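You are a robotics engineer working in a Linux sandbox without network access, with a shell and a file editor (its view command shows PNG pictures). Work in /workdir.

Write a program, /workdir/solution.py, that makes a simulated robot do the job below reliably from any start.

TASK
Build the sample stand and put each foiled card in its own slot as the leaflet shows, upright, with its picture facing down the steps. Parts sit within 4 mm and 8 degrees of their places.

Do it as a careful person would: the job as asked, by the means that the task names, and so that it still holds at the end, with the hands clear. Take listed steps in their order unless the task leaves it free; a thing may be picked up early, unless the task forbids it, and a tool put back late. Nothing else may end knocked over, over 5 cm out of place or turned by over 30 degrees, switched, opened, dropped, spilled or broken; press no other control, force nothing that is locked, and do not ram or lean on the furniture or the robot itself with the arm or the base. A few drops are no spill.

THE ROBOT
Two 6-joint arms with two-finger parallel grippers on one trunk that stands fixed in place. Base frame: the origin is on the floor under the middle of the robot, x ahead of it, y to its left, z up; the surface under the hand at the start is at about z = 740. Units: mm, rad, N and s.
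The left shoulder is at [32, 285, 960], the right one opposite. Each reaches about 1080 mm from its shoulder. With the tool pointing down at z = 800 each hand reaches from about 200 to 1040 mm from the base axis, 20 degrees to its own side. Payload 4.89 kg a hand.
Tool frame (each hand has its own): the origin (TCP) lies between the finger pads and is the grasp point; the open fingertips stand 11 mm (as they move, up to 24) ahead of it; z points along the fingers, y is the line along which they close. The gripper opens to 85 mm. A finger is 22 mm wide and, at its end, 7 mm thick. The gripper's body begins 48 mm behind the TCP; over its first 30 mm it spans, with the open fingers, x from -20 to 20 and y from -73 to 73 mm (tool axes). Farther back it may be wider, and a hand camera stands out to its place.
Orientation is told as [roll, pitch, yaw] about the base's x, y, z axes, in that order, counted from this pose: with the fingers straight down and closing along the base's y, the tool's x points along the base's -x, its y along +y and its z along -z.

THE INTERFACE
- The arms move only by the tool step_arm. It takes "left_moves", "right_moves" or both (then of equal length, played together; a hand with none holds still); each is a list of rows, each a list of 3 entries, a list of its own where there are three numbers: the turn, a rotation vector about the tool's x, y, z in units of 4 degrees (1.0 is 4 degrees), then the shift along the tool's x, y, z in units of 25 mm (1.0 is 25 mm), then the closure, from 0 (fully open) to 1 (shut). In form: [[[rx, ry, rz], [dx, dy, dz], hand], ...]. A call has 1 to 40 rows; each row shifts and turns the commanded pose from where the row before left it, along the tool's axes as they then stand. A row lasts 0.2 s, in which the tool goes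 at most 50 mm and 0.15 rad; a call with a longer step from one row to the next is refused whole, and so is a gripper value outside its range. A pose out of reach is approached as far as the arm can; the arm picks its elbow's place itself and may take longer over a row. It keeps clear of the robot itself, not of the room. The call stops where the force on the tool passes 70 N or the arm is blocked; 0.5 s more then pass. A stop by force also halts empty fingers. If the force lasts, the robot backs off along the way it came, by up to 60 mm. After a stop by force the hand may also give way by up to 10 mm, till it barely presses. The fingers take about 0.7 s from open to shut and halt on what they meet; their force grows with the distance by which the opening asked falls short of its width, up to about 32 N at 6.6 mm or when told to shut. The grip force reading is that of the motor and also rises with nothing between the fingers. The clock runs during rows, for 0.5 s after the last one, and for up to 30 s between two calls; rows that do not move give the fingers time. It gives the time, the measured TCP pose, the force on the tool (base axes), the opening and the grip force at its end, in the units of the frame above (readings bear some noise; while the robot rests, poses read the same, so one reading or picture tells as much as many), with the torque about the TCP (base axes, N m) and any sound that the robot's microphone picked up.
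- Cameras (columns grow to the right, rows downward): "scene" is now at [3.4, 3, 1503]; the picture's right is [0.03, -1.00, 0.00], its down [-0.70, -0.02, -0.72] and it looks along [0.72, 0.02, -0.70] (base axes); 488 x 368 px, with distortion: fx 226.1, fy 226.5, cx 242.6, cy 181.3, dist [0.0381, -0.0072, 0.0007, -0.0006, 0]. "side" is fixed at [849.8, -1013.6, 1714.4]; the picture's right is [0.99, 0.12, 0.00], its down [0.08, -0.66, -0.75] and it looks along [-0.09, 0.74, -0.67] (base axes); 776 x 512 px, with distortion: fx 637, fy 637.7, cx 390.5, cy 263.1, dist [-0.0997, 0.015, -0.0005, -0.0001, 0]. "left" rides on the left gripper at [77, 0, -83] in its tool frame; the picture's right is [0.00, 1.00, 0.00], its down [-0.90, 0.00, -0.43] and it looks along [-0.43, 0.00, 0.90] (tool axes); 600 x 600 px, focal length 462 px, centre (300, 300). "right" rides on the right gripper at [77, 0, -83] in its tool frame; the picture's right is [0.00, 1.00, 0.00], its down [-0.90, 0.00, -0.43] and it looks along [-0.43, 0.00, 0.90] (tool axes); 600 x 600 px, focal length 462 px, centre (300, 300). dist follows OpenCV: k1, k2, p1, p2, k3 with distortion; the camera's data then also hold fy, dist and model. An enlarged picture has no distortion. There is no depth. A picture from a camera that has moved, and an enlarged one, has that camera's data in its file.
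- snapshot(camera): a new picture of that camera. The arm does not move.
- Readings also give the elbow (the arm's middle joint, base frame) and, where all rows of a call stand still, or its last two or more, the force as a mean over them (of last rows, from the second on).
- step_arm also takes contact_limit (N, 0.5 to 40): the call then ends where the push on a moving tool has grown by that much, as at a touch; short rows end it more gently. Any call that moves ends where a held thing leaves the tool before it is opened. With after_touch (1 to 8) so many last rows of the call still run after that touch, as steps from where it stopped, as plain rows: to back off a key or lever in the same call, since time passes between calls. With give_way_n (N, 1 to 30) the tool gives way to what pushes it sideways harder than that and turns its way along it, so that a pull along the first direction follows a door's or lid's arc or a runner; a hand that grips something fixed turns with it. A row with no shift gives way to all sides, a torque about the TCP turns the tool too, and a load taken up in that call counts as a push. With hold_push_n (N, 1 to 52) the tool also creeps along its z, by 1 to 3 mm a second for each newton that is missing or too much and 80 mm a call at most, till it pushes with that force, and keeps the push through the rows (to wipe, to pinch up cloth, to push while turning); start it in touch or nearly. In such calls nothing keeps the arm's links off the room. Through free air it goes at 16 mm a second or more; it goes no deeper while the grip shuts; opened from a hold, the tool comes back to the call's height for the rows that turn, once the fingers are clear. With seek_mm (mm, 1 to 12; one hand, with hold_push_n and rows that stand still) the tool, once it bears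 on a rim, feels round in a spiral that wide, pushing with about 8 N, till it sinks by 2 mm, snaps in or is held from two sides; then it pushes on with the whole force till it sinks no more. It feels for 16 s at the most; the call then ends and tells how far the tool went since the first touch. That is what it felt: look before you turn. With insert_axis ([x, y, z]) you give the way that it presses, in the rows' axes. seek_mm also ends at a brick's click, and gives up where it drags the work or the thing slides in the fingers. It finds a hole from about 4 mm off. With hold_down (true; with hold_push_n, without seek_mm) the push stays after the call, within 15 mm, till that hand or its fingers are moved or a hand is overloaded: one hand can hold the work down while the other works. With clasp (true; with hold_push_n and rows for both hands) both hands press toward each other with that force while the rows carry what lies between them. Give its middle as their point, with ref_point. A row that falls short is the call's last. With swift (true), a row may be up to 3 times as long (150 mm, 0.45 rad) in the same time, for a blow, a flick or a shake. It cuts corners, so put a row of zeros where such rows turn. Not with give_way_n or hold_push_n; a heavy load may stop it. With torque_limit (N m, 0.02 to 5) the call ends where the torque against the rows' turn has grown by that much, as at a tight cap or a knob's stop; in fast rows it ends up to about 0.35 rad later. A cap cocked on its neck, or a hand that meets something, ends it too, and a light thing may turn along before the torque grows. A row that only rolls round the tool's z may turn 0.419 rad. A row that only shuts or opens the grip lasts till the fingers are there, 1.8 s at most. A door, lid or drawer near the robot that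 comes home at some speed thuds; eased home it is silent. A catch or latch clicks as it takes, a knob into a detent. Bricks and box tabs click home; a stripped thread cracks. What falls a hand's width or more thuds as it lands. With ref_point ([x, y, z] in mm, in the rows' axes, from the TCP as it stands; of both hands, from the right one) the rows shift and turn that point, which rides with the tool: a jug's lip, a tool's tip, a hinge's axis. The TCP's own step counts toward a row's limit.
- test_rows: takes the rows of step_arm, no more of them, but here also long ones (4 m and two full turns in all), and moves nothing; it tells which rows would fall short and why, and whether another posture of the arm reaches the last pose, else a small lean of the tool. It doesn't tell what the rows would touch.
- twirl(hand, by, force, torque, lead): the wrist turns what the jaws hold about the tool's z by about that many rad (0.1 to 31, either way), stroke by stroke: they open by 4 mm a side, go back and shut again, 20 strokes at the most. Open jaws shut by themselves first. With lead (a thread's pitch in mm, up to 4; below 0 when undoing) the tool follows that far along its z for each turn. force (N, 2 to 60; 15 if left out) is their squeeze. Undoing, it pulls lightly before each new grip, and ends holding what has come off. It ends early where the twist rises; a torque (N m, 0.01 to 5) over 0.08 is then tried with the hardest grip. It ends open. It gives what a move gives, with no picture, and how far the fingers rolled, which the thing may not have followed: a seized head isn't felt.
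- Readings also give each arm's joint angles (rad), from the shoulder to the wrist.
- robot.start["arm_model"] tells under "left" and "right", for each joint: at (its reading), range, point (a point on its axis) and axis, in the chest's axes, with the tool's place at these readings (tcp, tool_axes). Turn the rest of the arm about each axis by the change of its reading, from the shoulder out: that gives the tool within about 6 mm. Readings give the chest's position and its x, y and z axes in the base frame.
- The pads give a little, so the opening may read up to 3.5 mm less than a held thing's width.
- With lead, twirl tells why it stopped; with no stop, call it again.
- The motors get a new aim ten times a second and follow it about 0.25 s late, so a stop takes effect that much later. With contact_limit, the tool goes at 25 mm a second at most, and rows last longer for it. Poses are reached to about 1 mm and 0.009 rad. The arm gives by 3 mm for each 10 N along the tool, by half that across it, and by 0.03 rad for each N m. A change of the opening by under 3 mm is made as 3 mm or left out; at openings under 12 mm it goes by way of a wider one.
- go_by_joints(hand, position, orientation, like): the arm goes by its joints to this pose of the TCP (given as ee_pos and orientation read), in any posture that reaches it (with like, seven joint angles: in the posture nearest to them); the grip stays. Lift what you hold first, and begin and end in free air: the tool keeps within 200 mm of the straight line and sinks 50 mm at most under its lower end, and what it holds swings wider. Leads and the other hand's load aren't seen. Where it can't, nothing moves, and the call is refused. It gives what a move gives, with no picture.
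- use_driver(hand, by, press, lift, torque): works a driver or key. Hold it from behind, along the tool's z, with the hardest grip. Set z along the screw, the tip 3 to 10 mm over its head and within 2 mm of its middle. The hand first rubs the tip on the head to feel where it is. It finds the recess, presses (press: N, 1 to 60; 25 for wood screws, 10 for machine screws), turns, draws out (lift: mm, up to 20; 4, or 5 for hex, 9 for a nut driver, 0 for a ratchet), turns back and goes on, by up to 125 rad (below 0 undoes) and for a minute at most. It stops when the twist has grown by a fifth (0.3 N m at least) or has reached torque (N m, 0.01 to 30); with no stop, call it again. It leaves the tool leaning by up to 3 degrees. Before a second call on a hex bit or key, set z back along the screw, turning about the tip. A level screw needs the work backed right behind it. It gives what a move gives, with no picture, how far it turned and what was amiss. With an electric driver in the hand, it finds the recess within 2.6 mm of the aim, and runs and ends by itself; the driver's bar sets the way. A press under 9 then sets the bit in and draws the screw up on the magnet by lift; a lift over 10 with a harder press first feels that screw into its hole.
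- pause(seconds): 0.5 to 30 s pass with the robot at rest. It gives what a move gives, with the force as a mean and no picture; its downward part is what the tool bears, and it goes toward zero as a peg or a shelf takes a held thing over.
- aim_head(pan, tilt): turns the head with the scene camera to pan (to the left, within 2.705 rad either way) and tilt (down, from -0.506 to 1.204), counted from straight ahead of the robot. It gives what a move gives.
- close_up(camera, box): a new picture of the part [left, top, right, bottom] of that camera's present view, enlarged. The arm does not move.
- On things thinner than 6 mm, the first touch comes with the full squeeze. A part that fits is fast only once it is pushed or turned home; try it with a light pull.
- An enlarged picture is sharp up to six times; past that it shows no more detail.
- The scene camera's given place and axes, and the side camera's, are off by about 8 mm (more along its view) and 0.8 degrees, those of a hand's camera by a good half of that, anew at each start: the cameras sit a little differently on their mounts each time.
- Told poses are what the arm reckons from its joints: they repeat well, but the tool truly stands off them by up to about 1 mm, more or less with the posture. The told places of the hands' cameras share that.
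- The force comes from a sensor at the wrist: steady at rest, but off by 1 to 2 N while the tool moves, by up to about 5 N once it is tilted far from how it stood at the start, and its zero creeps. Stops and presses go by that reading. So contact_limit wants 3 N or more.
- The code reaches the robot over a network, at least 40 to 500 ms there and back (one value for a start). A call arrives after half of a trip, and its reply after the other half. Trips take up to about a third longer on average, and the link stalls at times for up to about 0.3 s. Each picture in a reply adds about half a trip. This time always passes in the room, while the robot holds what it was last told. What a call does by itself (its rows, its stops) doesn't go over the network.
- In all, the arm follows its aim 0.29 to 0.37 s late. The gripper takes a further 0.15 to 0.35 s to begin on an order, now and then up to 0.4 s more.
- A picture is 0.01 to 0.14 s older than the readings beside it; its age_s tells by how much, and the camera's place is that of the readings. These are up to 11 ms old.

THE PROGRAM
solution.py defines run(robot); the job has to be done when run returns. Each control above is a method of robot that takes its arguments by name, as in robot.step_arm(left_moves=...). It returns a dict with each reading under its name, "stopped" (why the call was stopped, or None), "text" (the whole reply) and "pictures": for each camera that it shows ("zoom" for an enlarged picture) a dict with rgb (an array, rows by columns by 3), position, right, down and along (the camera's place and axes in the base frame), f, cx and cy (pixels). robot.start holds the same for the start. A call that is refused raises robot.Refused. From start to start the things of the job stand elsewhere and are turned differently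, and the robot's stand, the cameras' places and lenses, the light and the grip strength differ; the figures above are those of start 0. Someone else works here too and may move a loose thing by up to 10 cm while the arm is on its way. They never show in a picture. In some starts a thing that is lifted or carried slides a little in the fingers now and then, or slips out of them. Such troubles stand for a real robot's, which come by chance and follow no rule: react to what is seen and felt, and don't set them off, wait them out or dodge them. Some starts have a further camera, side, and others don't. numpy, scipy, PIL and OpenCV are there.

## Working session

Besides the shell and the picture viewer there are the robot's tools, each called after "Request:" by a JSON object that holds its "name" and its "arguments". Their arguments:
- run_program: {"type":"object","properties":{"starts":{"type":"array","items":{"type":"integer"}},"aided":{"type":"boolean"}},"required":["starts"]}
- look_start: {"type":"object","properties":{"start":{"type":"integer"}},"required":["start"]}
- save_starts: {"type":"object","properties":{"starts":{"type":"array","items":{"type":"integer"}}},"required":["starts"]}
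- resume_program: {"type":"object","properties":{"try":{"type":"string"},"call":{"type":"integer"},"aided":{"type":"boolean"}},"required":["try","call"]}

Start 0 reads:
t: 0.0
left_ee_pos: [570.1, 176.9, 1012.4]
left_orientation: [0.0, 0.0, 0.002]
left_contact_force: [0.0, 0.0, 0.0]
left_torque: [0.0, 0.0, 0.0]
left_gripper_width: 85.2
left_gripper_force: 0.1
left_joint angles: [0.204, 0.182, 0.0, 1.709, 1.892, 1.571, 0.208]
left_elbow: [134.0, 397.1, 1378.2]
right_ee_pos: [612.4, -342.3, 1056.2]
right_orientation: [0.0, 0.0, 0.0]
right_contact_force: [0.0, 0.0, 0.0]
right_torque: [0.0, 0.0, 0.0]
right_gripper_width: 85.2
right_gripper_force: 0.0
right_joint angles: [-0.103, 0.138, 0.0, 1.646, 1.784, 1.571, -0.103]
right_elbow: [118.9, -418.9, 1380.9]
chest position: [0.0, -0.1, 960.0]
chest axes: [[1.0, -0.0002, 0.0], [0.0002, 1.0, 0.0], [0.0, 0.0, 1.0]]
head pan, tilt: [0.033, 0.77]
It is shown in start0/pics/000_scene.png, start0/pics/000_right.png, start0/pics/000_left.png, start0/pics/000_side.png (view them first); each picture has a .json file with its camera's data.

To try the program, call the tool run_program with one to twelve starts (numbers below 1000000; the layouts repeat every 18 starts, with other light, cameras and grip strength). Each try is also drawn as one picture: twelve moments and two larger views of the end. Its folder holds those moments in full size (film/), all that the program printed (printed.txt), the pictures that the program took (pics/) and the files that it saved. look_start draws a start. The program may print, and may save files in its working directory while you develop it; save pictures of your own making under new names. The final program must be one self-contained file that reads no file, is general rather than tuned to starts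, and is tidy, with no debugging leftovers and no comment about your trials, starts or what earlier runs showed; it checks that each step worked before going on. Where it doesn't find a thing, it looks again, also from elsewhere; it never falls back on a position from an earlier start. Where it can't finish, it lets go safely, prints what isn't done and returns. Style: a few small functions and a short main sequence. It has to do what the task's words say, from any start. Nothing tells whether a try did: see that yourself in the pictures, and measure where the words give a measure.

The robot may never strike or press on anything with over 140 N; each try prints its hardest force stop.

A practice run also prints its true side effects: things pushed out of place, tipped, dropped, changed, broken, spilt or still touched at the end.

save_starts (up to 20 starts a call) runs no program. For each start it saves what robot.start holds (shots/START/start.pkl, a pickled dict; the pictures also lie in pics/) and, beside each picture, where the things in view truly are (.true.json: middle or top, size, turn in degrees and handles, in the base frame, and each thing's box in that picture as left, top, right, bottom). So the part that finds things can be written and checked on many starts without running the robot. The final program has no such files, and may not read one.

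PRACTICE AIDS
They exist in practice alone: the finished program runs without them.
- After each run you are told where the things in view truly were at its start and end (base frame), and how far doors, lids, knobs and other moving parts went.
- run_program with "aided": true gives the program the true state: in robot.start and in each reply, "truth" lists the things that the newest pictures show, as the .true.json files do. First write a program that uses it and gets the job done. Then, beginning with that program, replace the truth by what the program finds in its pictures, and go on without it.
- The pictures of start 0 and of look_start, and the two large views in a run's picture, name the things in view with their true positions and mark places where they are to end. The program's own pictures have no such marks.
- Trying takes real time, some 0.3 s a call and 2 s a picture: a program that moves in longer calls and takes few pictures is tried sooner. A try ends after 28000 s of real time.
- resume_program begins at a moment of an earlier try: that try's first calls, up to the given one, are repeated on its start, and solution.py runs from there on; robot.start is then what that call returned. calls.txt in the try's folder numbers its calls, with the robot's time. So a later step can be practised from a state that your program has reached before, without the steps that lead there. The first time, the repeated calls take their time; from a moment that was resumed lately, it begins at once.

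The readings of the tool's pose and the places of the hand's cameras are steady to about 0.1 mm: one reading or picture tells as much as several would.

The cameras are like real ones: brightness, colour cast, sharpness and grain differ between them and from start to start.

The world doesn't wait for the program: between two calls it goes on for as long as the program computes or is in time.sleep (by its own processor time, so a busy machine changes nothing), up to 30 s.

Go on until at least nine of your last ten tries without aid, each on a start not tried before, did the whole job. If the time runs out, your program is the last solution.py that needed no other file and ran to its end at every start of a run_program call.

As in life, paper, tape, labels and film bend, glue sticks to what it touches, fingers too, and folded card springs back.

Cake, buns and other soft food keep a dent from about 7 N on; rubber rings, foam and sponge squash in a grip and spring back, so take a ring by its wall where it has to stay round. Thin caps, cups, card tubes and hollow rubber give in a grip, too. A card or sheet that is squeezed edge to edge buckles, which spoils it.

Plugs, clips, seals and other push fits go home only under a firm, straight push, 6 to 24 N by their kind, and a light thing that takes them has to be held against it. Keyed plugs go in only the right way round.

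```bash
cd /workdir; ls -laR . | head -50; cat start0/pics/*.json; nproc; free -g; python3 -V
```

```text
.:
total 16
drwxr-xr-x  4 agent agent 4096 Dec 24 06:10 .
drwxr-xr-x 22 root  root  4096 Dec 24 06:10 ..
drwxr-xr-x  2 agent agent 4096 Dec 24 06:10 pics
drwxr-xr-x  3 agent agent 4096 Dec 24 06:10 start0

./pics:
total 8
drwxr-xr-x 2 agent agent 4096 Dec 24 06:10 .
drwxr-xr-x 4 agent agent 4096 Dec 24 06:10 ..

./start0:
total 12
drwxr-xr-x 3 agent agent 4096 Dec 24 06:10 .
drwxr-xr-x 4 agent agent 4096 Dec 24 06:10 ..
drwxr-xr-x 2 agent agent 4096 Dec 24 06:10 pics

./start0/pics:
total 1684
drwxr-xr-x 2 agent agent   4096 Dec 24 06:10 .
drwxr-xr-x 3 agent agent   4096 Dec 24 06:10 ..
-rw-r--r-- 1 agent agent    195 Jan  1  1970 000_left.json
-rw-r--r-- 1 agent agent 452900 Jan  1  1970 000_left.png
-rw-r--r-- 1 agent agent    196 Jan  1  1970 000_right.json
-rw-r--r-- 1 agent agent 440343 Jan  1  1970 000_right.png
-rw-r--r-- 1 agent agent    268 Jan  1  1970 000_scene.json
-rw-r--r-- 1 agent agent 265662 Jan  1  1970 000_scene.png
-rw-r--r-- 1 agent agent    275 Jan  1  1970 000_side.json
-rw-r--r-- 1 agent agent 535046 Jan  1  1970 000_side.png
{"position": [493.2, 177.2, 1095.7], "right": [-0.0029, 1.0, -0.0014], "down": [0.9023, 0.0032, 0.4312], "along": [0.4312, -0.0001, -0.9023], "f": 461.5, "cx": 300.0, "cy": 300.0, "age_s": 0.021}{"position": [535.5, -343.3, 1140.0], "right": [-0.0004, 1.0, -0.0005], "down": [0.9026, 0.0006, 0.4305], "along": [0.4305, -0.0003, -0.9026], "f": 461.5, "cx": 300.0, "cy": 300.0, "age_s": 0.023}{"position": [3.4, 3.0, 1503.0], "right": [0.0335, -0.9994, 0.0], "down": [-0.6956, -0.0233, -0.718], "along": [0.7176, 0.024, -0.696], "f": 226.1, "cx": 242.6, "cy": 181.3, "fy": 226.5, "dist": [0.0381, -0.0072, 0.0007, -0.0006, 0], "model":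 "radial", "age_s": 0.032}{"position": [849.8, -1013.6, 1714.4], "right": [0.9925, 0.1219, 0.0], "down": [0.0812, -0.6606, -0.7463], "along": [-0.091, 0.7407, -0.6656], "f": 637.0, "cx": 390.5, "cy": 263.1, "fy": 637.7, "dist": [-0.0997, 0.015, -0.0005, -0.0001, 0], "model": "radial", "age_s": 0.022}2
               total        used        free      shared  buff/cache   available
Mem:               3           0           3           0           0           3
Swap:              0           0           0
Python 3.13.15
```

View /workdir/start0/pics/000_scene.png

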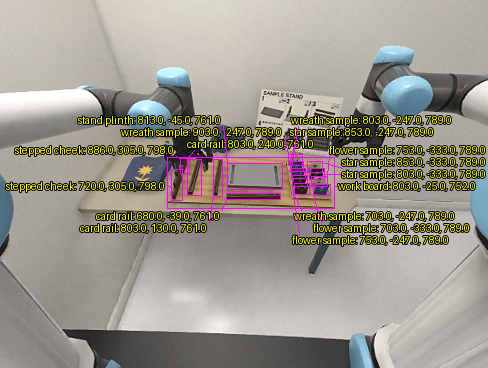

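View /workdir/start0/pics/000_right.png

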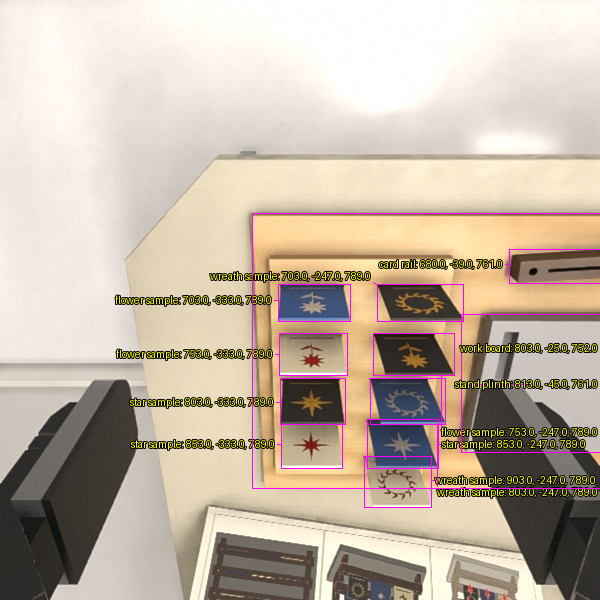

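View /workdir/start0/pics/000_left.png

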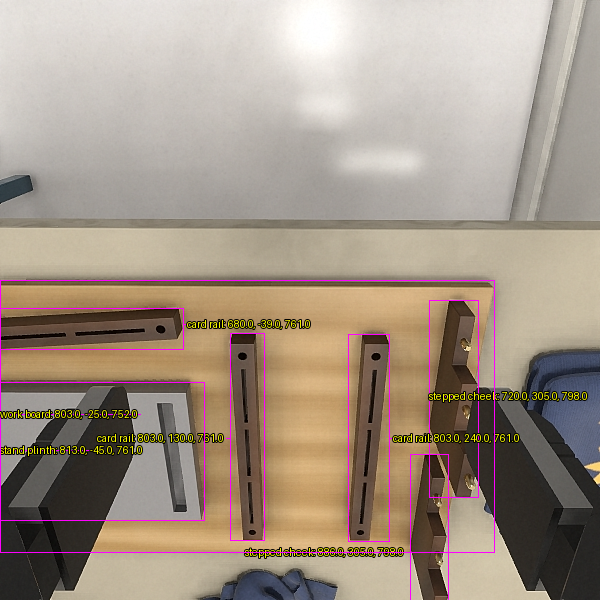

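View /workdir/start0/pics/000_side.png

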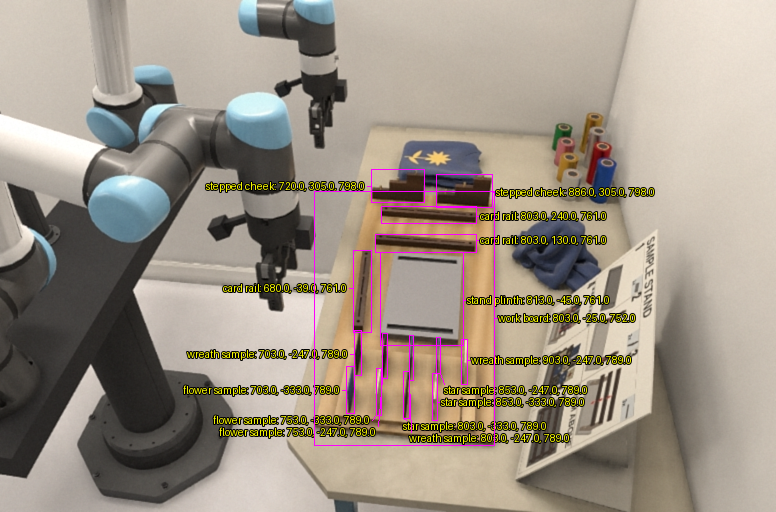

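Request:
{"name": "save_starts", "arguments": {"starts": [0,1,2,3,4,5,6,7,8,9,10,11,12,13,14,15,16,17]}}

```text
shots/0: start.pkl, pics/000_scene.true.json, pics/000_right.true.json, pics/000_left.true.json, pics/000_side.true.json
shots/1: start.pkl, pics/000_scene.true.json, pics/000_right.true.json, pics/000_left.true.json, pics/000_side.true.json
shots/2: start.pkl, pics/000_scene.true.json, pics/000_right.true.json, pics/000_left.true.json, pics/000_side.true.json
shots/3: start.pkl, pics/000_scene.true.json, pics/000_right.true.json, pics/000_left.true.json, pics/000_side.true.json
shots/4: start.pkl, pics/000_scene.true.json, pics/000_right.true.json, pics/000_left.true.json, pics/000_side.true.json
shots/5: start.pkl, pics/000_scene.true.json, pics/000_right.true.json, pics/000_left.true.json, pics/000_side.true.json
shots/6: start.pkl, pics/000_scene.true.json, pics/000_right.true.json, pics/000_left.true.json, pics/000_side.true.json
shots/7: start.pkl, pics/000_scene.true.json, pics/000_right.true.json, pics/000_left.true.json, pics/000_side.true.json
shots/8: start.pkl, pics/000_scene.true.json, pics/000_right.true.json, pics/000_left.true.json, pics/000_side.true.json
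shots/9: start.pkl, pics/000_scene.true.json, pics/000_right.true.json, pics/000_left.true.json, pics/000_side.true.json
shots/10: start.pkl, pics/000_scene.true.json, pics/000_right.true.json, pics/000_left.true.json, pics/000_side.true.json
shots/11: start.pkl, pics/000_scene.true.json, pics/000_right.true.json, pics/000_left.true.json, pics/000_side.true.json
shots/12: start.pkl, pics/000_scene.true.json, pics/000_right.true.json, pics/000_left.true.json, pics/000_side.true.json
shots/13: start.pkl, pics/000_scene.true.json, pics/000_right.true.json, pics/000_left.true.json, pics/000_side.true.json
shots/14: start.pkl, pics/000_scene.true.json, pics/000_right.true.json, pics/000_left.true.json, pics/000_side.true.json
shots/15: start.pkl, pics/000_scene.true.json, pics/000_right.true.json, pics/000_left.true.json, pics/000_side.true.json
shots/16: start.pkl, pics/000_scene.true.json, pics/000_right.true.json, pics/000_left.true.json, pics/000_side.true.json
shots/17: start.pkl, pics/000_scene.true.json, pics/000_right.true.json, pics/000_left.true.json, pics/000_side.true.json
```

```bash
cd /workdir; ls -R shots/0; cat shots/0/pics/000_side.true.json; echo; python3 -c "
import pickle
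s=pickle.load(open('shots/0/start.pkl','rb'))
for k,v in s.items():
    if k=='pictures':
        for c,p in v.items(): print(c,{a:(b if a!='rgb' else b.shape) for a,b in p.items()})
    else: print(k,':',v)
"; pip list 2>/dev/null
```

```text
shots/0:
pics
start.pkl

shots/0/pics:
000_left.json
000_left.png
000_left.true.json
000_right.json
000_right.png
000_right.true.json
000_scene.json
000_scene.png
000_scene.true.json
000_side.json
000_side.png
000_side.true.json
{"time_s": 0.0, "things": [{"name": "stepped cheek", "centre": [720.0, 305.0, 798.0], "size": [12.0, 132.0, 93.0], "yaw": -90.0, "tilt": 0, "foot_top_z": [752.0, 845.0], "box": [371, 169, 424, 202]}, {"name": "stepped cheek", "centre": [886.0, 305.0, 798.0], "size": [12.0, 132.0, 93.0], "yaw": -90.0, "tilt": 0, "foot_top_z": [752.0, 845.0], "box": [436, 174, 492, 207]}, {"name": "card rail", "centre": [803.0, 240.0, 761.0], "size": [234.0, 20.0, 18.0], "yaw": 0.0, "tilt": 0, "foot_top_z": [752.0, 770.0], "box": [381, 206, 476, 223]}, {"name": "flower sample", "centre": [753.0, -333.0, 789.0], "size": [55.0, 2.0, 75.0], "yaw": -90.0, "tilt": 0, "foot_top_z": [752.0, 827.0], "box": [376, 368, 381, 415]}, {"name": "star sample", "centre": [853.0, -247.0, 789.0], "size": [55.0, 2.0, 75.0], "yaw": -90.0, "tilt": 0, "foot_top_z": [752.0, 827.0], "box": [436, 337, 440, 373]}, {"name": "wreath sample", "centre": [703.0, -247.0, 789.0], "size": [55.0, 2.0, 75.0], "yaw": -90.0, "tilt": 0, "foot_top_z": [752.0, 827.0], "box": [354, 330, 361, 375]}, {"name": "card rail", "centre": [680.0, -39.0, 761.0], "size": [234.0, 20.0, 18.0], "yaw": -86.0, "tilt": 0, "foot_top_z": [752.0, 770.0], "box": [353, 250, 371, 332]}, {"name": "star sample", "centre": [803.0, -333.0, 789.0], "size": [55.0, 2.0, 75.0], "yaw": -90.0, "tilt":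 0, "foot_top_z": [752.0, 827.0], "box": [403, 371, 409, 418]}, {"name": "wreath sample", "centre": [903.0, -247.0, 789.0], "size": [55.0, 2.0, 75.0], "yaw": -90.0, "tilt": 0, "foot_top_z": [752.0, 827.0], "box": [461, 339, 467, 384]}, {"name": "flower sample", "centre": [703.0, -333.0, 789.0], "size": [55.0, 2.0, 75.0], "yaw": -90.0, "tilt": 0, "foot_top_z": [752.0, 827.0], "box": [346, 366, 354, 413]}, {"name": "card rail", "centre": [803.0, 130.0, 761.0], "size": [234.0, 20.0, 18.0], "yaw": 0.0, "tilt": 0, "foot_top_z": [752.0, 770.0], "box": [375, 234, 476, 252]}, {"name": "wreath sample", "centre": [803.0, -247.0, 789.0], "size": [55.0, 2.0, 75.0], "yaw": -90.0, "tilt": 0, "foot_top_z": [752.0, 827.0], "box": [409, 335, 413, 380]}, {"name": "flower sample", "centre": [753.0, -247.0, 789.0], "size": [55.0, 2.0, 75.0], "yaw": -90.0, "tilt": 0, "foot_top_z": [752.0, 827.0], "box": [382, 333, 387, 378]}, {"name": "star sample", "centre": [853.0, -333.0, 789.0], "size": [55.0, 2.0, 75.0], "yaw": -90.0, "tilt": 0, "foot_top_z": [752.0, 827.0], "box": [432, 373, 437, 420]}, {"name": "stand plinth", "centre": [813.0, -45.0, 761.0], "size": [250.0, 156.0, 18.0], "yaw": -90.0, "tilt": 0, "foot_top_z": [752.0, 770.0], "box": [380, 252, 463, 345]}, {"name": "work board", "centre": [803.0, -25.0, 752.0], "size": [720.0, 320.0, 24.0], "yaw": -90.0, "tilt": 0, "foot_top_z": [740.0, 764.0], "box": [314, 191, 494, 445]}]}
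stopped : None
text : t: 0.0
left_ee_pos: [570.1, 176.9, 1012.4]
left_orientation: [0.0, 0.0, 0.002]
left_contact_force: [0.0, 0.0, 0.0]
left_torque: [0.0, 0.0, 0.0]
left_gripper_width: 85.2
left_gripper_force: 0.1
left_joint angles: [0.204, 0.182, 0.0, 1.709, 1.892, 1.571, 0.208]
left_elbow: [134.0, 397.1, 1378.2]
right_ee_pos: [612.4, -342.3, 1056.2]
right_orientation: [0.0, 0.0, 0.0]
right_contact_force: [0.0, 0.0, 0.0]
right_torque: [0.0, 0.0, 0.0]
right_gripper_width: 85.2
right_gripper_force: 0.0
right_joint angles: [-0.103, 0.138, 0.0, 1.646, 1.784, 1.571, -0.103]
right_elbow: [118.9, -418.9, 1380.9]
chest position: [0.0, -0.1, 960.0]
chest axes: [[1.0, -0.0002, 0.0], [0.0002, 1.0, 0.0], [0.0, 0.0, 1.0]]
head pan, tilt: [0.033, 0.77]
t : 0.0
left_ee_pos : [570.1, 176.9, 1012.4]
left_orientation : [0.0, 0.0, 0.002]
left_contact_force : [0.0, 0.0, 0.0]
left_torque : [0.0, 0.0, 0.0]
left_gripper_width : 85.2
left_gripper_force : 0.1
left_joint angles : [0.204, 0.182, 0.0, 1.709, 1.892, 1.571, 0.208]
left_elbow : [134.0, 397.1, 1378.2]
right_ee_pos : [612.4, -342.3, 1056.2]
right_orientation : [0.0, 0.0, 0.0]
right_contact_force : [0.0, 0.0, 0.0]
right_torque : [0.0, 0.0, 0.0]
right_gripper_width : 85.2
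right_gripper_force : 0.0
right_joint angles : [-0.103, 0.138, 0.0, 1.646, 1.784, 1.571, -0.103]
right_elbow : [118.9, -418.9, 1380.9]
chest position : [0.0, -0.1, 960.0]
chest axes : [[1.0, -0.0002, 0.0], [0.0002, 1.0, 0.0], [0.0, 0.0, 1.0]]
head pan, tilt : [0.033, 0.77]
scene {'position': array([   3.4,    3. , 1503. ]), 'right': array([ 0.0335, -0.9994,  0.    ]), 'down': array([-0.6956, -0.0233, -0.718 ]), 'along': array([ 0.7176,  0.024 , -0.696 ]), 'f': 226.1, 'cx': 242.6, 'cy': 181.3, 'fy': 226.5, 'dist': array([ 0.0381, -0.0072,  0.0007, -0.0006,  0.    ]), 'model': 'radial', 'age_s': 0.032, 'rgb': (368, 488, 3)}
right {'position': array([ 535.5, -343.3, 1140. ]), 'right': array([-4.e-04,  1.e+00, -5.e-04]), 'down': array([9.026e-01, 6.000e-04, 4.305e-01]), 'along': array([ 4.305e-01, -3.000e-04, -9.026e-01]), 'f': 461.5, 'cx': 300.0, 'cy': 300.0, 'age_s': 0.023, 'rgb': (600, 600, 3)}
left {'position': array([ 493.2,  177.2, 1095.7]), 'right': array([-0.0029,  1.    , -0.0014]), 'down': array([0.9023, 0.0032, 0.4312]), 'along': array([ 4.312e-01, -1.000e-04, -9.023e-01]), 'f': 461.5, 'cx': 300.0, 'cy': 300.0, 'age_s': 0.021, 'rgb': (600, 600, 3)}
side {'position': array([  849.8, -1013.6,  1714.4]), 'right': array([0.9925, 0.1219, 0.    ]), 'down': array([ 0.0812, -0.6606, -0.7463]), 'along': array([-0.091 ,  0.7407, -0.6656]), 'f': 637.0, 'cx': 390.5, 'cy': 263.1, 'fy': 637.7, 'dist': array([-0.0997,  0.015 , -0.0005, -0.0001,  0.    ]), 'model': 'radial', 'age_s': 0.022, 'rgb': (512, 776, 3)}
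arm_model : {'left': {'at': [0.2049, 0.18169, 0.0, 1.70938, 1.89159, 1.57027, 0.20717], 'range': [[-2.96706, 2.96706], [-1.65806, 1.95477], [0.0, 0.0], [0.03491, 2.86234], [-1.15192, 4.76475], [-2.96706, 2.96706], [-3.05433, 3.05433]], 'point': [[60.0, 420.0, 0.0], [31.9, 284.9, 0.0], [31.9, 284.9, 0.0], [133.8, 397.5, 418.0], [498.1, 321.8, 294.6], [472.2, 197.5, 294.6], [570.2, 177.0, 194.7]], 'axis': [[0.0, 0.0, -1.0], [0.2035, 0.9791, 0.0], [0.0, 0.0, 0.0], [0.2035, 0.9791, 0.0], [-0.2035, -0.9791, 0.0], [0.9791, -0.2035, 0.0005], [-0.0004, 0.0006, 1.0]], 'slides': [False, False, False, False, False, False, False], 'tcp': [570.2, 177.0, 52.6], 'tool_axes': [[-1.0, -0.0023, -0.0004], [-0.0023, 1.0, -0.0006], [0.0004, -0.0006, -1.0]]}, 'right': {'at': [-0.10245, 0.13823, 0.0, 1.64497, 1.7832, 1.57062, -0.10228], 'range': [[-2.96706, 2.96706], [-1.65806, 1.95477], [0.0, 0.0], [0.03491, 2.86234], [-1.15192, 4.76475], [-2.96706, 2.96706], [-3.05433, 3.05433]], 'point': [[60.0, -420.0, 0.0], [74.1, -282.7, 0.0], [74.1, -282.7, 0.0], [119.0, -419.0, 420.9], [500.2, -458.2, 338.3], [513.2, -331.9, 338.3], [612.6, -342.1, 238.2]], 'axis': [[0.0, 0.0, 1.0], [0.1023, 0.9948, 0.0], [0.0, 0.0, 0.0], [0.1023, 0.9948, 0.0], [-0.1023, -0.9948, 0.0], [-0.9948, 0.1023, 0.0001], [-0.0001, 0.0001, -1.0]], 'slides': [False, False, False, False, False, False, False], 'tcp': [612.6, -342.1, 96.2], 'tool_axes': [[-1.0, 0.0002, 0.0001], [0.0002, 1.0, 0.0001], [-0.0001, 0.0001, -1.0]]}}
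```

```bash
cd /workdir; cat > summ.py <<'E'
import json,pickle,glob,sys
for i in map(int,sys.argv[1:]):
    s=pickle.load(open(f'shots/{i}/start.pkl','rb'))
    th={}
    for f in glob.glob(f'shots/{i}/pics/*.true.json'):
        for t in json.load(open(f))['things']:
            th[(t['name'],tuple(t['centre']))]=t
    print('==',i,list(s['pictures']),s['left_ee_pos'],s['right_ee_pos'],s['chest position'],s['head pan, tilt'], s['pictures']['scene']['position'], s['pictures']['scene']['f'])
    for k in sorted(th):
        t=th[k]
        if 'sample' in t['name']: continue
        print('  ',t['name'],t['centre'],t['size'],t['yaw'],t['tilt'],t['foot_top_z'])
    print('   cards',[(k[0][:1],k[1][:2],th[k]['yaw']) for k in sorted(th) if 'sample' in k[0]])
E
python3 summ.py $(seq 0 17)
```

```text
== 0 ['scene', 'right', 'left', 'side'] [570.1, 176.9, 1012.4] [612.4, -342.3, 1056.2] [0.0, -0.1, 960.0] [0.033, 0.77] [   3.4    3.  1503. ] 226.1
   card rail [680.0, -39.0, 761.0] [234.0, 20.0, 18.0] -86.0 0 [752.0, 770.0]
   card rail [803.0, 130.0, 761.0] [234.0, 20.0, 18.0] 0.0 0 [752.0, 770.0]
   card rail [803.0, 240.0, 761.0] [234.0, 20.0, 18.0] 0.0 0 [752.0, 770.0]
   stand plinth [813.0, -45.0, 761.0] [250.0, 156.0, 18.0] -90.0 0 [752.0, 770.0]
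   stepped cheek [720.0, 305.0, 798.0] [12.0, 132.0, 93.0] -90.0 0 [752.0, 845.0]
   stepped cheek [886.0, 305.0, 798.0] [12.0, 132.0, 93.0] -90.0 0 [752.0, 845.0]
   work board [803.0, -25.0, 752.0] [720.0, 320.0, 24.0] -90.0 0 [740.0, 764.0]
   cards [('f', (703.0, -333.0), -90.0), ('f', (753.0, -333.0), -90.0), ('f', (753.0, -247.0), -90.0), ('s', (803.0, -333.0), -90.0), ('s', (853.0, -333.0), -90.0), ('s', (853.0, -247.0), -90.0), ('w', (703.0, -247.0), -90.0), ('w', (803.0, -247.0), -90.0), ('w', (903.0, -247.0), -90.0)]
== 1 ['scene', 'right', 'left', 'side'] [530.1, 181.5, 1039.6] [582.5, -344.7, 1053.3] [0.0, 0.1, 960.2] [0.04, 0.768] [   3.6    3.7 1503.2] 196.5
   card rail [676.0, 45.0, 761.0] [234.0, 20.0, 18.0] 80.0 0 [752.0, 770.0]
   card rail [803.0, 235.0, 761.0] [234.0, 20.0, 18.0] 0.0 0 [752.0, 770.0]
   card rail [803.0, 290.0, 761.0] [234.0, 20.0, 18.0] 0.0 0 [752.0, 770.0]
   stand plinth [813.0, 5.0, 761.0] [250.0, 156.0, 18.0] -90.0 0 [752.0, 770.0]
   stepped cheek [720.0, 355.0, 798.0] [12.0, 132.0, 93.0] -90.0 0 [752.0, 845.0]
   stepped cheek [886.0, 355.0, 798.0] [12.0, 132.0, 93.0] -90.0 0 [752.0, 845.0]
   work board [803.0, 25.0, 752.0] [720.0, 320.0, 24.0] -90.0 0 [740.0, 764.0]
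   cards [('f', (703.0, -283.0), -90.0), ('f', (753.0, -283.0), -90.0), ('f', (753.0, -197.0), -90.0), ('s', (803.0, -283.0), -90.0), ('s', (853.0, -283.0), -90.0), ('s', (853.0, -197.0), -90.0), ('w', (703.0, -197.0), -90.0), ('w', (803.0, -197.0), -90.0), ('w', (903.0, -197.0), -90.0)]
== 2 ['scene', 'right', 'left', 'side'] [697.4, 263.2, 1026.4] [606.9, -327.9, 1034.1] [0.0, -0.1, 960.0] [0.01, 0.723] [5.8000e+00 9.0000e-01 1.5072e+03] 204.2
   card rail [804.0, 183.0, 761.0] [234.0, 20.0, 18.0] -2.0 0 [752.0, 770.0]
   card rail [853.0, 130.0, 761.0] [234.0, 20.0, 18.0] 0.0 0 [752.0, 770.0]
   card rail [853.0, 240.0, 761.0] [234.0, 20.0, 18.0] 0.0 0 [752.0, 770.0]
   folded blue t-shirt [873.0, 466.0, 750.0] [189.0, 229.0, 21.0] -91.0 0 [738.0, 762.0]
   folded blue t-shirt [874.0, 475.0, 771.0] [189.0, 229.0, 21.0] -89.0 0 [761.0, 782.0]
   stepped cheek [770.0, 305.0, 798.0] [12.0, 132.0, 93.0] -90.0 0 [752.0, 845.0]
   stepped cheek [936.0, 305.0, 798.0] [12.0, 132.0, 93.0] -90.0 0 [752.0, 845.0]
   cards [('f', (753.0, -333.0), -90.0), ('f', (803.0, -333.0), -90.0), ('f', (803.0, -247.0), -90.0), ('s', (853.0, -333.0), -90.0), ('s', (903.0, -333.0), -90.0), ('s', (903.0, -247.0), -90.0), ('w', (753.0, -247.0), -90.0), ('w', (853.0, -247.0), -90.0), ('w', (953.0, -247.0), -90.0)]
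== 3 ['scene', 'right', 'left', 'side'] [594.5, 199.3, 1006.0] [604.9, -268.7, 1067.7] [0.1, 0.0, 960.1] [-0.061, 0.773] [   3.3   -5.4 1502.8] 225.5
   card rail [657.0, 28.0, 761.0] [234.0, 20.0, 18.0] -78.0 0 [752.0, 770.0]
   card rail [803.0, 185.0, 761.0] [234.0, 20.0, 18.0] 0.0 0 [752.0, 770.0]
   card rail [803.0, 240.0, 761.0] [234.0, 20.0, 18.0] 0.0 0 [752.0, 770.0]
   stand plinth [813.0, -45.0, 761.0] [250.0, 156.0, 18.0] -90.0 0 [752.0, 770.0]
   stepped cheek [720.0, 305.0, 798.0] [12.0, 132.0, 93.0] -90.0 0 [752.0, 845.0]
   stepped cheek [886.0, 305.0, 798.0] [12.0, 132.0, 93.0] -90.0 0 [752.0, 845.0]
   work board [803.0, -25.0, 752.0] [720.0, 320.0, 24.0] -90.0 0 [740.0, 764.0]
   cards [('f', (703.0, -333.0), -90.0), ('f', (753.0, -333.0), -90.0), ('f', (753.0, -247.0), -90.0), ('s', (803.0, -333.0), -90.0), ('s', (853.0, -333.0), -90.0), ('s', (853.0, -247.0), -90.0), ('w', (703.0, -247.0), -90.0), ('w', (803.0, -247.0), -90.0), ('w', (903.0, -247.0), -90.0)]
== 4 ['scene', 'right', 'left', 'side'] [643.5, 355.8, 1038.7] [587.3, -262.0, 1048.4] [0.1, 0.1, 960.2] [0.082, 0.742] [   4.6    7.4 1505.5] 217.2
   card rail [803.0, 230.0, 761.0] [234.0, 20.0, 18.0] 0.0 0 [752.0, 770.0]
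   card rail [803.0, 285.0, 761.0] [234.0, 20.0, 18.0] 0.0 0 [752.0, 770.0]
   card rail [803.0, 340.0, 761.0] [234.0, 20.0, 18.0] 0.0 0 [752.0, 770.0]
   folded blue t-shirt [823.0, 566.0, 750.0] [189.0, 229.0, 21.0] -91.0 0 [738.0, 762.0]
   folded blue t-shirt [824.0, 575.0, 771.0] [189.0, 229.0, 21.0] -89.0 0 [761.0, 782.0]
   stepped cheek [720.0, 405.0, 798.0] [12.0, 132.0, 93.0] -90.0 0 [752.0, 845.0]
   stepped cheek [886.0, 405.0, 798.0] [12.0, 132.0, 93.0] -90.0 0 [752.0, 845.0]
   cards [('f', (703.0, -233.0), -90.0), ('f', (753.0, -233.0), -90.0), ('f', (753.0, -147.0), -90.0), ('s', (803.0, -233.0), -90.0), ('s', (853.0, -233.0), -90.0), ('s', (853.0, -147.0), -90.0), ('w', (703.0, -147.0), -90.0), ('w', (803.0, -147.0), -90.0), ('w', (903.0, -147.0), -90.0)]
== 5 ['scene', 'right', 'left', 'side'] [662.7, 235.8, 1058.0] [669.5, -364.2, 1059.3] [0.0, -0.0, 960.1] [-0.003, 0.757] [ 4.2000e+00 -3.0000e-01  1.5042e+03] 246.4
   card rail [803.0, 130.0, 761.0] [234.0, 20.0, 18.0] 0.0 0 [752.0, 770.0]
   card rail [803.0, 185.0, 761.0] [234.0, 20.0, 18.0] 0.0 0 [752.0, 770.0]
   card rail [908.0, 264.0, 761.0] [234.0, 20.0, 18.0] 174.0 0 [752.0, 770.0]
   folded blue t-shirt [823.0, 466.0, 750.0] [189.0, 229.0, 21.0] -91.0 0 [738.0, 762.0]
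   folded blue t-shirt [824.0, 475.0, 771.0] [189.0, 229.0, 21.0] -89.0 0 [761.0, 782.0]
   stepped cheek [720.0, 305.0, 798.0] [12.0, 132.0, 93.0] -90.0 0 [752.0, 845.0]
   stepped cheek [886.0, 305.0, 798.0] [12.0, 132.0, 93.0] -90.0 0 [752.0, 845.0]
   cards [('f', (703.0, -333.0), -90.0), ('f', (753.0, -333.0), -90.0), ('f', (753.0, -247.0), -90.0), ('s', (803.0, -333.0), -90.0), ('s', (853.0, -333.0), -90.0), ('s', (853.0, -247.0), -90.0), ('w', (703.0, -247.0), -90.0), ('w', (803.0, -247.0), -90.0), ('w', (903.0, -247.0), -90.0)]
== 6 ['scene', 'right', 'left', 'side'] [549.5, 108.7, 1020.6] [537.5, -418.2, 1055.8] [0.0, 0.1, 960.0] [-0.042, 0.761] [   3.9   -3.7 1503.8] 192.2
   card rail [803.0, 80.0, 761.0] [234.0, 20.0, 18.0] 0.0 0 [752.0, 770.0]
   card rail [803.0, 190.0, 761.0] [234.0, 20.0, 18.0] 0.0 0 [752.0, 770.0]
   card rail [821.0, 139.0, 761.0] [234.0, 20.0, 18.0] 177.0 0 [752.0, 770.0]
   stand plinth [813.0, -95.0, 761.0] [250.0, 156.0, 18.0] -90.0 0 [752.0, 770.0]
   stepped cheek [720.0, 255.0, 798.0] [12.0, 132.0, 93.0] -90.0 0 [752.0, 845.0]
   stepped cheek [886.0, 255.0, 798.0] [12.0, 132.0, 93.0] -90.0 0 [752.0, 845.0]
   work board [803.0, -75.0, 752.0] [720.0, 320.0, 24.0] -90.0 0 [740.0, 764.0]
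   cards [('f', (703.0, -383.0), -90.0), ('f', (753.0, -383.0), -90.0), ('f', (753.0, -297.0), -90.0), ('s', (803.0, -383.0), -90.0), ('s', (853.0, -383.0), -90.0), ('s', (853.0, -297.0), -90.0), ('w', (703.0, -297.0), -90.0), ('w', (803.0, -297.0), -90.0), ('w', (903.0, -297.0), -90.0)]
== 7 ['scene', 'right', 'left', 'side'] [691.6, 217.6, 1008.8] [571.7, -313.3, 1043.6] [-0.0, 0.0, 959.9] [-0.026, 0.777] [   3.2   -2.4 1502.4] 220.9
   card rail [728.0, 185.0, 761.0] [234.0, 20.0, 18.0] -11.0 0 [752.0, 770.0]
   card rail [803.0, 130.0, 761.0] [234.0, 20.0, 18.0] 0.0 0 [752.0, 770.0]
   card rail [803.0, 240.0, 761.0] [234.0, 20.0, 18.0] 0.0 0 [752.0, 770.0]
   folded blue t-shirt [824.0, 475.0, 771.0] [189.0, 229.0, 21.0] -89.0 0 [761.0, 782.0]
   stand plinth [813.0, -45.0, 761.0] [250.0, 156.0, 18.0] -90.0 0 [752.0, 770.0]
   stepped cheek [720.0, 305.0, 798.0] [12.0, 132.0, 93.0] -90.0 0 [752.0, 845.0]
   stepped cheek [886.0, 305.0, 798.0] [12.0, 132.0, 93.0] -90.0 0 [752.0, 845.0]
   cards [('f', (703.0, -333.0), -90.0), ('f', (753.0, -333.0), -90.0), ('f', (753.0, -247.0), -90.0), ('s', (803.0, -333.0), -90.0), ('s', (853.0, -333.0), -90.0), ('s', (853.0, -247.0), -90.0), ('w', (703.0, -247.0), -90.0), ('w', (803.0, -247.0), -90.0), ('w', (903.0, -247.0), -90.0)]
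== 8 ['scene', 'right', 'left', 'side'] [532.4, 174.8, 1093.9] [701.4, -343.1, 1027.6] [0.0, 0.1, 960.0] [0.089, 0.59] [  11.     8.6 1519.9] 203.2
   card rail [667.0, -76.0, 761.0] [234.0, 20.0, 18.0] -70.0 0 [752.0, 770.0]
   card rail [811.0, 201.0, 761.0] [234.0, 20.0, 18.0] 158.0 0 [752.0, 770.0]
   card rail [976.0, 140.0, 757.0] [234.0, 20.0, 18.0] -84.0 20 [740.0, 773.0]
   stand plinth [813.0, -45.0, 761.0] [250.0, 156.0, 18.0] -90.0 0 [752.0, 770.0]
   stepped cheek [720.0, 305.0, 798.0] [12.0, 132.0, 93.0] -90.0 0 [752.0, 845.0]
   stepped cheek [886.0, 305.0, 798.0] [12.0, 132.0, 93.0] -90.0 0 [752.0, 845.0]
   work board [803.0, -25.0, 752.0] [720.0, 320.0, 24.0] -90.0 0 [740.0, 764.0]
   cards [('f', (703.0, -333.0), -90.0), ('f', (753.0, -333.0), -90.0), ('f', (753.0, -247.0), -90.0), ('s', (803.0, -333.0), -90.0), ('s', (853.0, -333.0), -90.0), ('s', (853.0, -247.0), -90.0), ('w', (703.0, -247.0), -90.0), ('w', (803.0, -247.0), -90.0), ('w', (903.0, -247.0), -90.0)]
== 9 ['scene', 'right', 'left', 'side'] [546.2, 125.4, 1090.8] [670.8, -440.4, 1059.0] [0.3, -0.0, 960.2] [0.0, 0.759] [   4.1    0.  1504. ] 203.3
   card rail [803.0, 130.0, 761.0] [234.0, 20.0, 18.0] 0.0 0 [752.0, 770.0]
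   card rail [803.0, 185.0, 761.0] [234.0, 20.0, 18.0] 0.0 0 [752.0, 770.0]
   card rail [803.0, 240.0, 761.0] [234.0, 20.0, 18.0] 0.0 0 [752.0, 770.0]
   stepped cheek [720.0, 305.0, 798.0] [12.0, 132.0, 93.0] -90.0 0 [752.0, 845.0]
   stepped cheek [886.0, 305.0, 798.0] [12.0, 132.0, 93.0] -90.0 0 [752.0, 845.0]
   cards [('f', (703.0, -333.0), -90.0), ('f', (753.0, -333.0), -90.0), ('f', (753.0, -247.0), -90.0), ('s', (803.0, -333.0), -90.0), ('s', (853.0, -333.0), -90.0), ('s', (853.0, -247.0), -90.0), ('w', (703.0, -247.0), -90.0), ('w', (803.0, -247.0), -90.0), ('w', (903.0, -247.0), -90.0)]
== 10 ['scene', 'right', 'left', 'side'] [531.0, 179.5, 1093.6] [569.1, -363.2, 995.9] [0.1, -0.1, 960.0] [-0.082, 0.756] [   4.    -7.4 1504.4] 180.2
   card rail [698.0, -84.0, 761.0] [234.0, 20.0, 18.0] 105.0 0 [752.0, 770.0]
   card rail [853.0, 190.0, 761.0] [234.0, 20.0, 18.0] 0.0 0 [752.0, 770.0]
   card rail [893.0, 117.0, 761.0] [234.0, 20.0, 18.0] -167.0 0 [752.0, 770.0]
   stepped cheek [770.0, 255.0, 798.0] [12.0, 132.0, 93.0] -90.0 0 [752.0, 845.0]
   stepped cheek [936.0, 255.0, 798.0] [12.0, 132.0, 93.0] -90.0 0 [752.0, 845.0]
   cards [('f', (753.0, -383.0), -90.0), ('f', (803.0, -383.0), -90.0), ('f', (803.0, -297.0), -90.0), ('s', (853.0, -383.0), -90.0), ('s', (903.0, -383.0), -90.0), ('s', (903.0, -297.0), -90.0), ('w', (753.0, -297.0), -90.0), ('w', (853.0, -297.0), -90.0), ('w', (953.0, -297.0), -90.0)]
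== 11 ['scene', 'right', 'left', 'side'] [696.9, 207.2, 1004.8] [513.5, -225.1, 1092.7] [0.0, -0.1, 960.0] [0.216, 0.639] [   7.3   20.6 1515.1] 205.8
   card rail [749.0, 196.0, 761.0] [234.0, 20.0, 18.0] 17.0 0 [752.0, 770.0]
   card rail [803.0, 290.0, 761.0] [234.0, 20.0, 18.0] 0.0 0 [752.0, 770.0]
   card rail [953.0, -37.0, 761.0] [234.0, 20.0, 18.0] -94.0 0 [752.0, 770.0]
   stand plinth [813.0, 5.0, 761.0] [250.0, 156.0, 18.0] -90.0 0 [752.0, 770.0]
   stepped cheek [720.0, 355.0, 798.0] [12.0, 132.0, 93.0] -90.0 0 [752.0, 845.0]
   stepped cheek [886.0, 355.0, 798.0] [12.0, 132.0, 93.0] -90.0 0 [752.0, 845.0]
   work board [803.0, 25.0, 752.0] [720.0, 320.0, 24.0] -90.0 0 [740.0, 764.0]
   cards [('f', (703.0, -283.0), -90.0), ('f', (753.0, -283.0), -90.0), ('f', (753.0, -197.0), -90.0), ('s', (803.0, -283.0), -90.0), ('s', (853.0, -283.0), -90.0), ('s', (853.0, -197.0), -90.0), ('w', (703.0, -197.0), -90.0), ('w', (803.0, -197.0), -90.0), ('w', (903.0, -197.0), -90.0)]
== 12 ['scene', 'right', 'left', 'side'] [536.1, 164.3, 1037.5] [614.8, -355.3, 1047.6] [0.1, -0.0, 959.8] [-0.237, 0.691] [   4.7  -21.9 1510.2] 180.5
   card rail [768.0, 199.0, 761.0] [234.0, 20.0, 18.0] 168.0 0 [752.0, 770.0]
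   card rail [853.0, 80.0, 761.0] [234.0, 20.0, 18.0] 0.0 0 [752.0, 770.0]
   card rail [853.0, 135.0, 761.0] [234.0, 20.0, 18.0] 0.0 0 [752.0, 770.0]
   stepped cheek [770.0, 255.0, 798.0] [12.0, 132.0, 93.0] -90.0 0 [752.0, 845.0]
   stepped cheek [936.0, 255.0, 798.0] [12.0, 132.0, 93.0] -90.0 0 [752.0, 845.0]
   cards [('f', (753.0, -383.0), -90.0), ('f', (803.0, -383.0), -90.0), ('f', (803.0, -297.0), -90.0), ('s', (853.0, -383.0), -90.0), ('s', (903.0, -383.0), -90.0), ('s', (903.0, -297.0), -90.0), ('w', (753.0, -297.0), -90.0), ('w', (853.0, -297.0), -90.0), ('w', (953.0, -297.0), -90.0)]
== 13 ['scene', 'right', 'left', 'side'] [542.4, 142.3, 1061.3] [563.3, -256.4, 997.8] [-0.1, -0.2, 959.9] [-0.169, 0.674] [   6.8  -15.9 1511.8] 231.8
   card rail [805.0, 257.0, 761.0] [234.0, 20.0, 18.0] 173.0 0 [752.0, 770.0]
   card rail [853.0, 130.0, 761.0] [234.0, 20.0, 18.0] 0.0 0 [752.0, 770.0]
   card rail [863.0, 176.0, 761.0] [234.0, 20.0, 18.0] 179.0 0 [752.0, 770.0]
   stand plinth [863.0, -45.0, 761.0] [250.0, 156.0, 18.0] -90.0 0 [752.0, 770.0]
   stepped cheek [770.0, 305.0, 798.0] [12.0, 132.0, 93.0] -90.0 0 [752.0, 845.0]
   stepped cheek [936.0, 305.0, 798.0] [12.0, 132.0, 93.0] -90.0 0 [752.0, 845.0]
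   work board [853.0, -25.0, 752.0] [720.0, 320.0, 24.0] -90.0 0 [740.0, 764.0]
   cards [('f', (753.0, -333.0), -90.0), ('f', (803.0, -333.0), -90.0), ('f', (803.0, -247.0), -90.0), ('s', (853.0, -333.0), -90.0), ('s', (903.0, -333.0), -90.0), ('s', (903.0, -247.0), -90.0), ('w', (753.0, -247.0), -90.0), ('w', (853.0, -247.0), -90.0), ('w', (953.0, -247.0), -90.0)]
== 14 ['scene', 'right', 'left', 'side'] [549.8, 109.0, 1078.7] [571.0, -365.9, 1002.4] [0.1, -0.2, 960.0] [0.031, 0.742] [   4.8    2.9 1505.5] 201.8
   card rail [748.0, 81.0, 761.0] [234.0, 20.0, 18.0] 93.0 0 [752.0, 770.0]
   card rail [853.0, 240.0, 761.0] [234.0, 20.0, 18.0] 0.0 0 [752.0, 770.0]
   card rail [1007.0, -91.0, 761.0] [234.0, 20.0, 18.0] 106.0 0 [752.0, 770.0]
   stepped cheek [770.0, 305.0, 798.0] [12.0, 132.0, 93.0] -90.0 0 [752.0, 845.0]
   stepped cheek [936.0, 305.0, 798.0] [12.0, 132.0, 93.0] -90.0 0 [752.0, 845.0]
   cards [('f', (753.0, -333.0), -90.0), ('f', (803.0, -333.0), -90.0), ('f', (803.0, -247.0), -90.0), ('s', (853.0, -333.0), -90.0), ('s', (903.0, -333.0), -90.0), ('s', (903.0, -247.0), -90.0), ('w', (753.0, -247.0), -90.0), ('w', (853.0, -247.0), -90.0), ('w', (953.0, -247.0), -90.0)]
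== 15 ['scene', 'right', 'left', 'side'] [548.9, 112.7, 1088.2] [566.5, -330.1, 1019.2] [-0.1, 0.0, 960.1] [-0.197, 0.593] [   9.4  -19.2 1519.4] 193.4
   card rail [803.0, 80.0, 761.0] [234.0, 20.0, 18.0] 0.0 0 [752.0, 770.0]
   card rail [803.0, 135.0, 761.0] [234.0, 20.0, 18.0] 0.0 0 [752.0, 770.0]
   card rail [803.0, 190.0, 761.0] [234.0, 20.0, 18.0] 0.0 0 [752.0, 770.0]
   stand plinth [813.0, -95.0, 761.0] [250.0, 156.0, 18.0] -90.0 0 [752.0, 770.0]
   stepped cheek [720.0, 255.0, 798.0] [12.0, 132.0, 93.0] -90.0 0 [752.0, 845.0]
   stepped cheek [886.0, 255.0, 798.0] [12.0, 132.0, 93.0] -90.0 0 [752.0, 845.0]
   work board [803.0, -75.0, 752.0] [720.0, 320.0, 24.0] -90.0 0 [740.0, 764.0]
   cards [('f', (703.0, -383.0), -90.0), ('f', (753.0, -383.0), -90.0), ('f', (753.0, -297.0), -90.0), ('s', (803.0, -383.0), -90.0), ('s', (853.0, -383.0), -90.0), ('s', (853.0, -297.0), -90.0), ('w', (703.0, -297.0), -90.0), ('w', (803.0, -297.0), -90.0), ('w', (903.0, -297.0), -90.0)]
== 16 ['scene', 'right', 'left', 'side'] [674.1, 257.1, 1053.1] [490.8, -270.3, 1059.1] [0.0, 0.0, 960.2] [-0.051, 0.744] [   4.7   -4.5 1505.3] 180.9
   card rail [803.0, 130.0, 761.0] [234.0, 20.0, 18.0] 0.0 0 [752.0, 770.0]
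   card rail [803.0, 185.0, 761.0] [234.0, 20.0, 18.0] 0.0 0 [752.0, 770.0]
   card rail [803.0, 240.0, 761.0] [234.0, 20.0, 18.0] 0.0 0 [752.0, 770.0]
   folded blue t-shirt [823.0, 467.0, 750.0] [189.0, 229.0, 21.0] -91.0 0 [738.0, 762.0]
   folded blue t-shirt [824.0, 475.0, 771.0] [189.0, 229.0, 21.0] -89.0 0 [761.0, 782.0]
   stepped cheek [720.0, 305.0, 798.0] [12.0, 132.0, 93.0] -90.0 0 [752.0, 845.0]
   stepped cheek [886.0, 305.0, 798.0] [12.0, 132.0, 93.0] -90.0 0 [752.0, 845.0]
   cards [('f', (703.0, -333.0), -90.0), ('f', (753.0, -333.0), -90.0), ('f', (753.0, -247.0), -90.0), ('s', (803.0, -333.0), -90.0), ('s', (853.0, -333.0), -90.0), ('s', (853.0, -247.0), -90.0), ('w', (703.0, -247.0), -90.0), ('w', (803.0, -247.0), -90.0), ('w', (903.0, -247.0), -90.0)]
== 17 ['scene', 'right', 'left', 'side'] [644.3, 241.6, 1085.8] [607.5, -390.0, 1081.2] [-0.0, -0.0, 959.9] [-0.009, 0.773] [ 3.3000e+00 -8.0000e-01  1.5028e+03] 217.8
   card rail [742.0, 137.0, 761.0] [234.0, 20.0, 18.0] -173.0 0 [752.0, 770.0]
   card rail [789.0, 228.0, 761.0] [234.0, 20.0, 18.0] -1.0 0 [752.0, 770.0]
   card rail [803.0, 185.0, 761.0] [234.0, 20.0, 18.0] 0.0 0 [752.0, 770.0]
   folded blue t-shirt [823.0, 466.0, 750.0] [189.0, 229.0, 21.0] -91.0 0 [738.0, 762.0]
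   folded blue t-shirt [824.0, 475.0, 771.0] [189.0, 229.0, 21.0] -89.0 0 [761.0, 782.0]
   stepped cheek [720.0, 305.0, 798.0] [12.0, 132.0, 93.0] -90.0 0 [752.0, 845.0]
   stepped cheek [886.0, 305.0, 798.0] [12.0, 132.0, 93.0] -90.0 0 [752.0, 845.0]
   cards [('f', (703.0, -333.0), -90.0), ('f', (753.0, -333.0), -90.0), ('f', (753.0, -247.0), -90.0), ('s', (803.0, -333.0), -90.0), ('s', (853.0, -333.0), -90.0), ('s', (853.0, -247.0), -90.0), ('w', (703.0, -247.0), -90.0), ('w', (803.0, -247.0), -90.0), ('w', (903.0, -247.0), -90.0)]
```

```bash
cd /workdir; python3 -c "
from PIL import Image
import os
W=Image.new('RGB',(488*4,368*3))
for i in range(12):
    W.paste(Image.open(f'shots/{i}/pics/000_scene.png').resize((488,368)),(488*(i%4),368*(i//4)))
W.save('pics/scenes.png')
"; python3 -c "import cv2,scipy,numpy;print(cv2.__version__,scipy.__version__,numpy.__version__)"; python3 -c "import matplotlib"
```

```text
4.12.0 1.16.1 2.3.5Traceback (most recent call last):
  File "<string>", line 1, in <module>
    import matplotlib
ModuleNotFoundError: No module named 'matplotlib'
```

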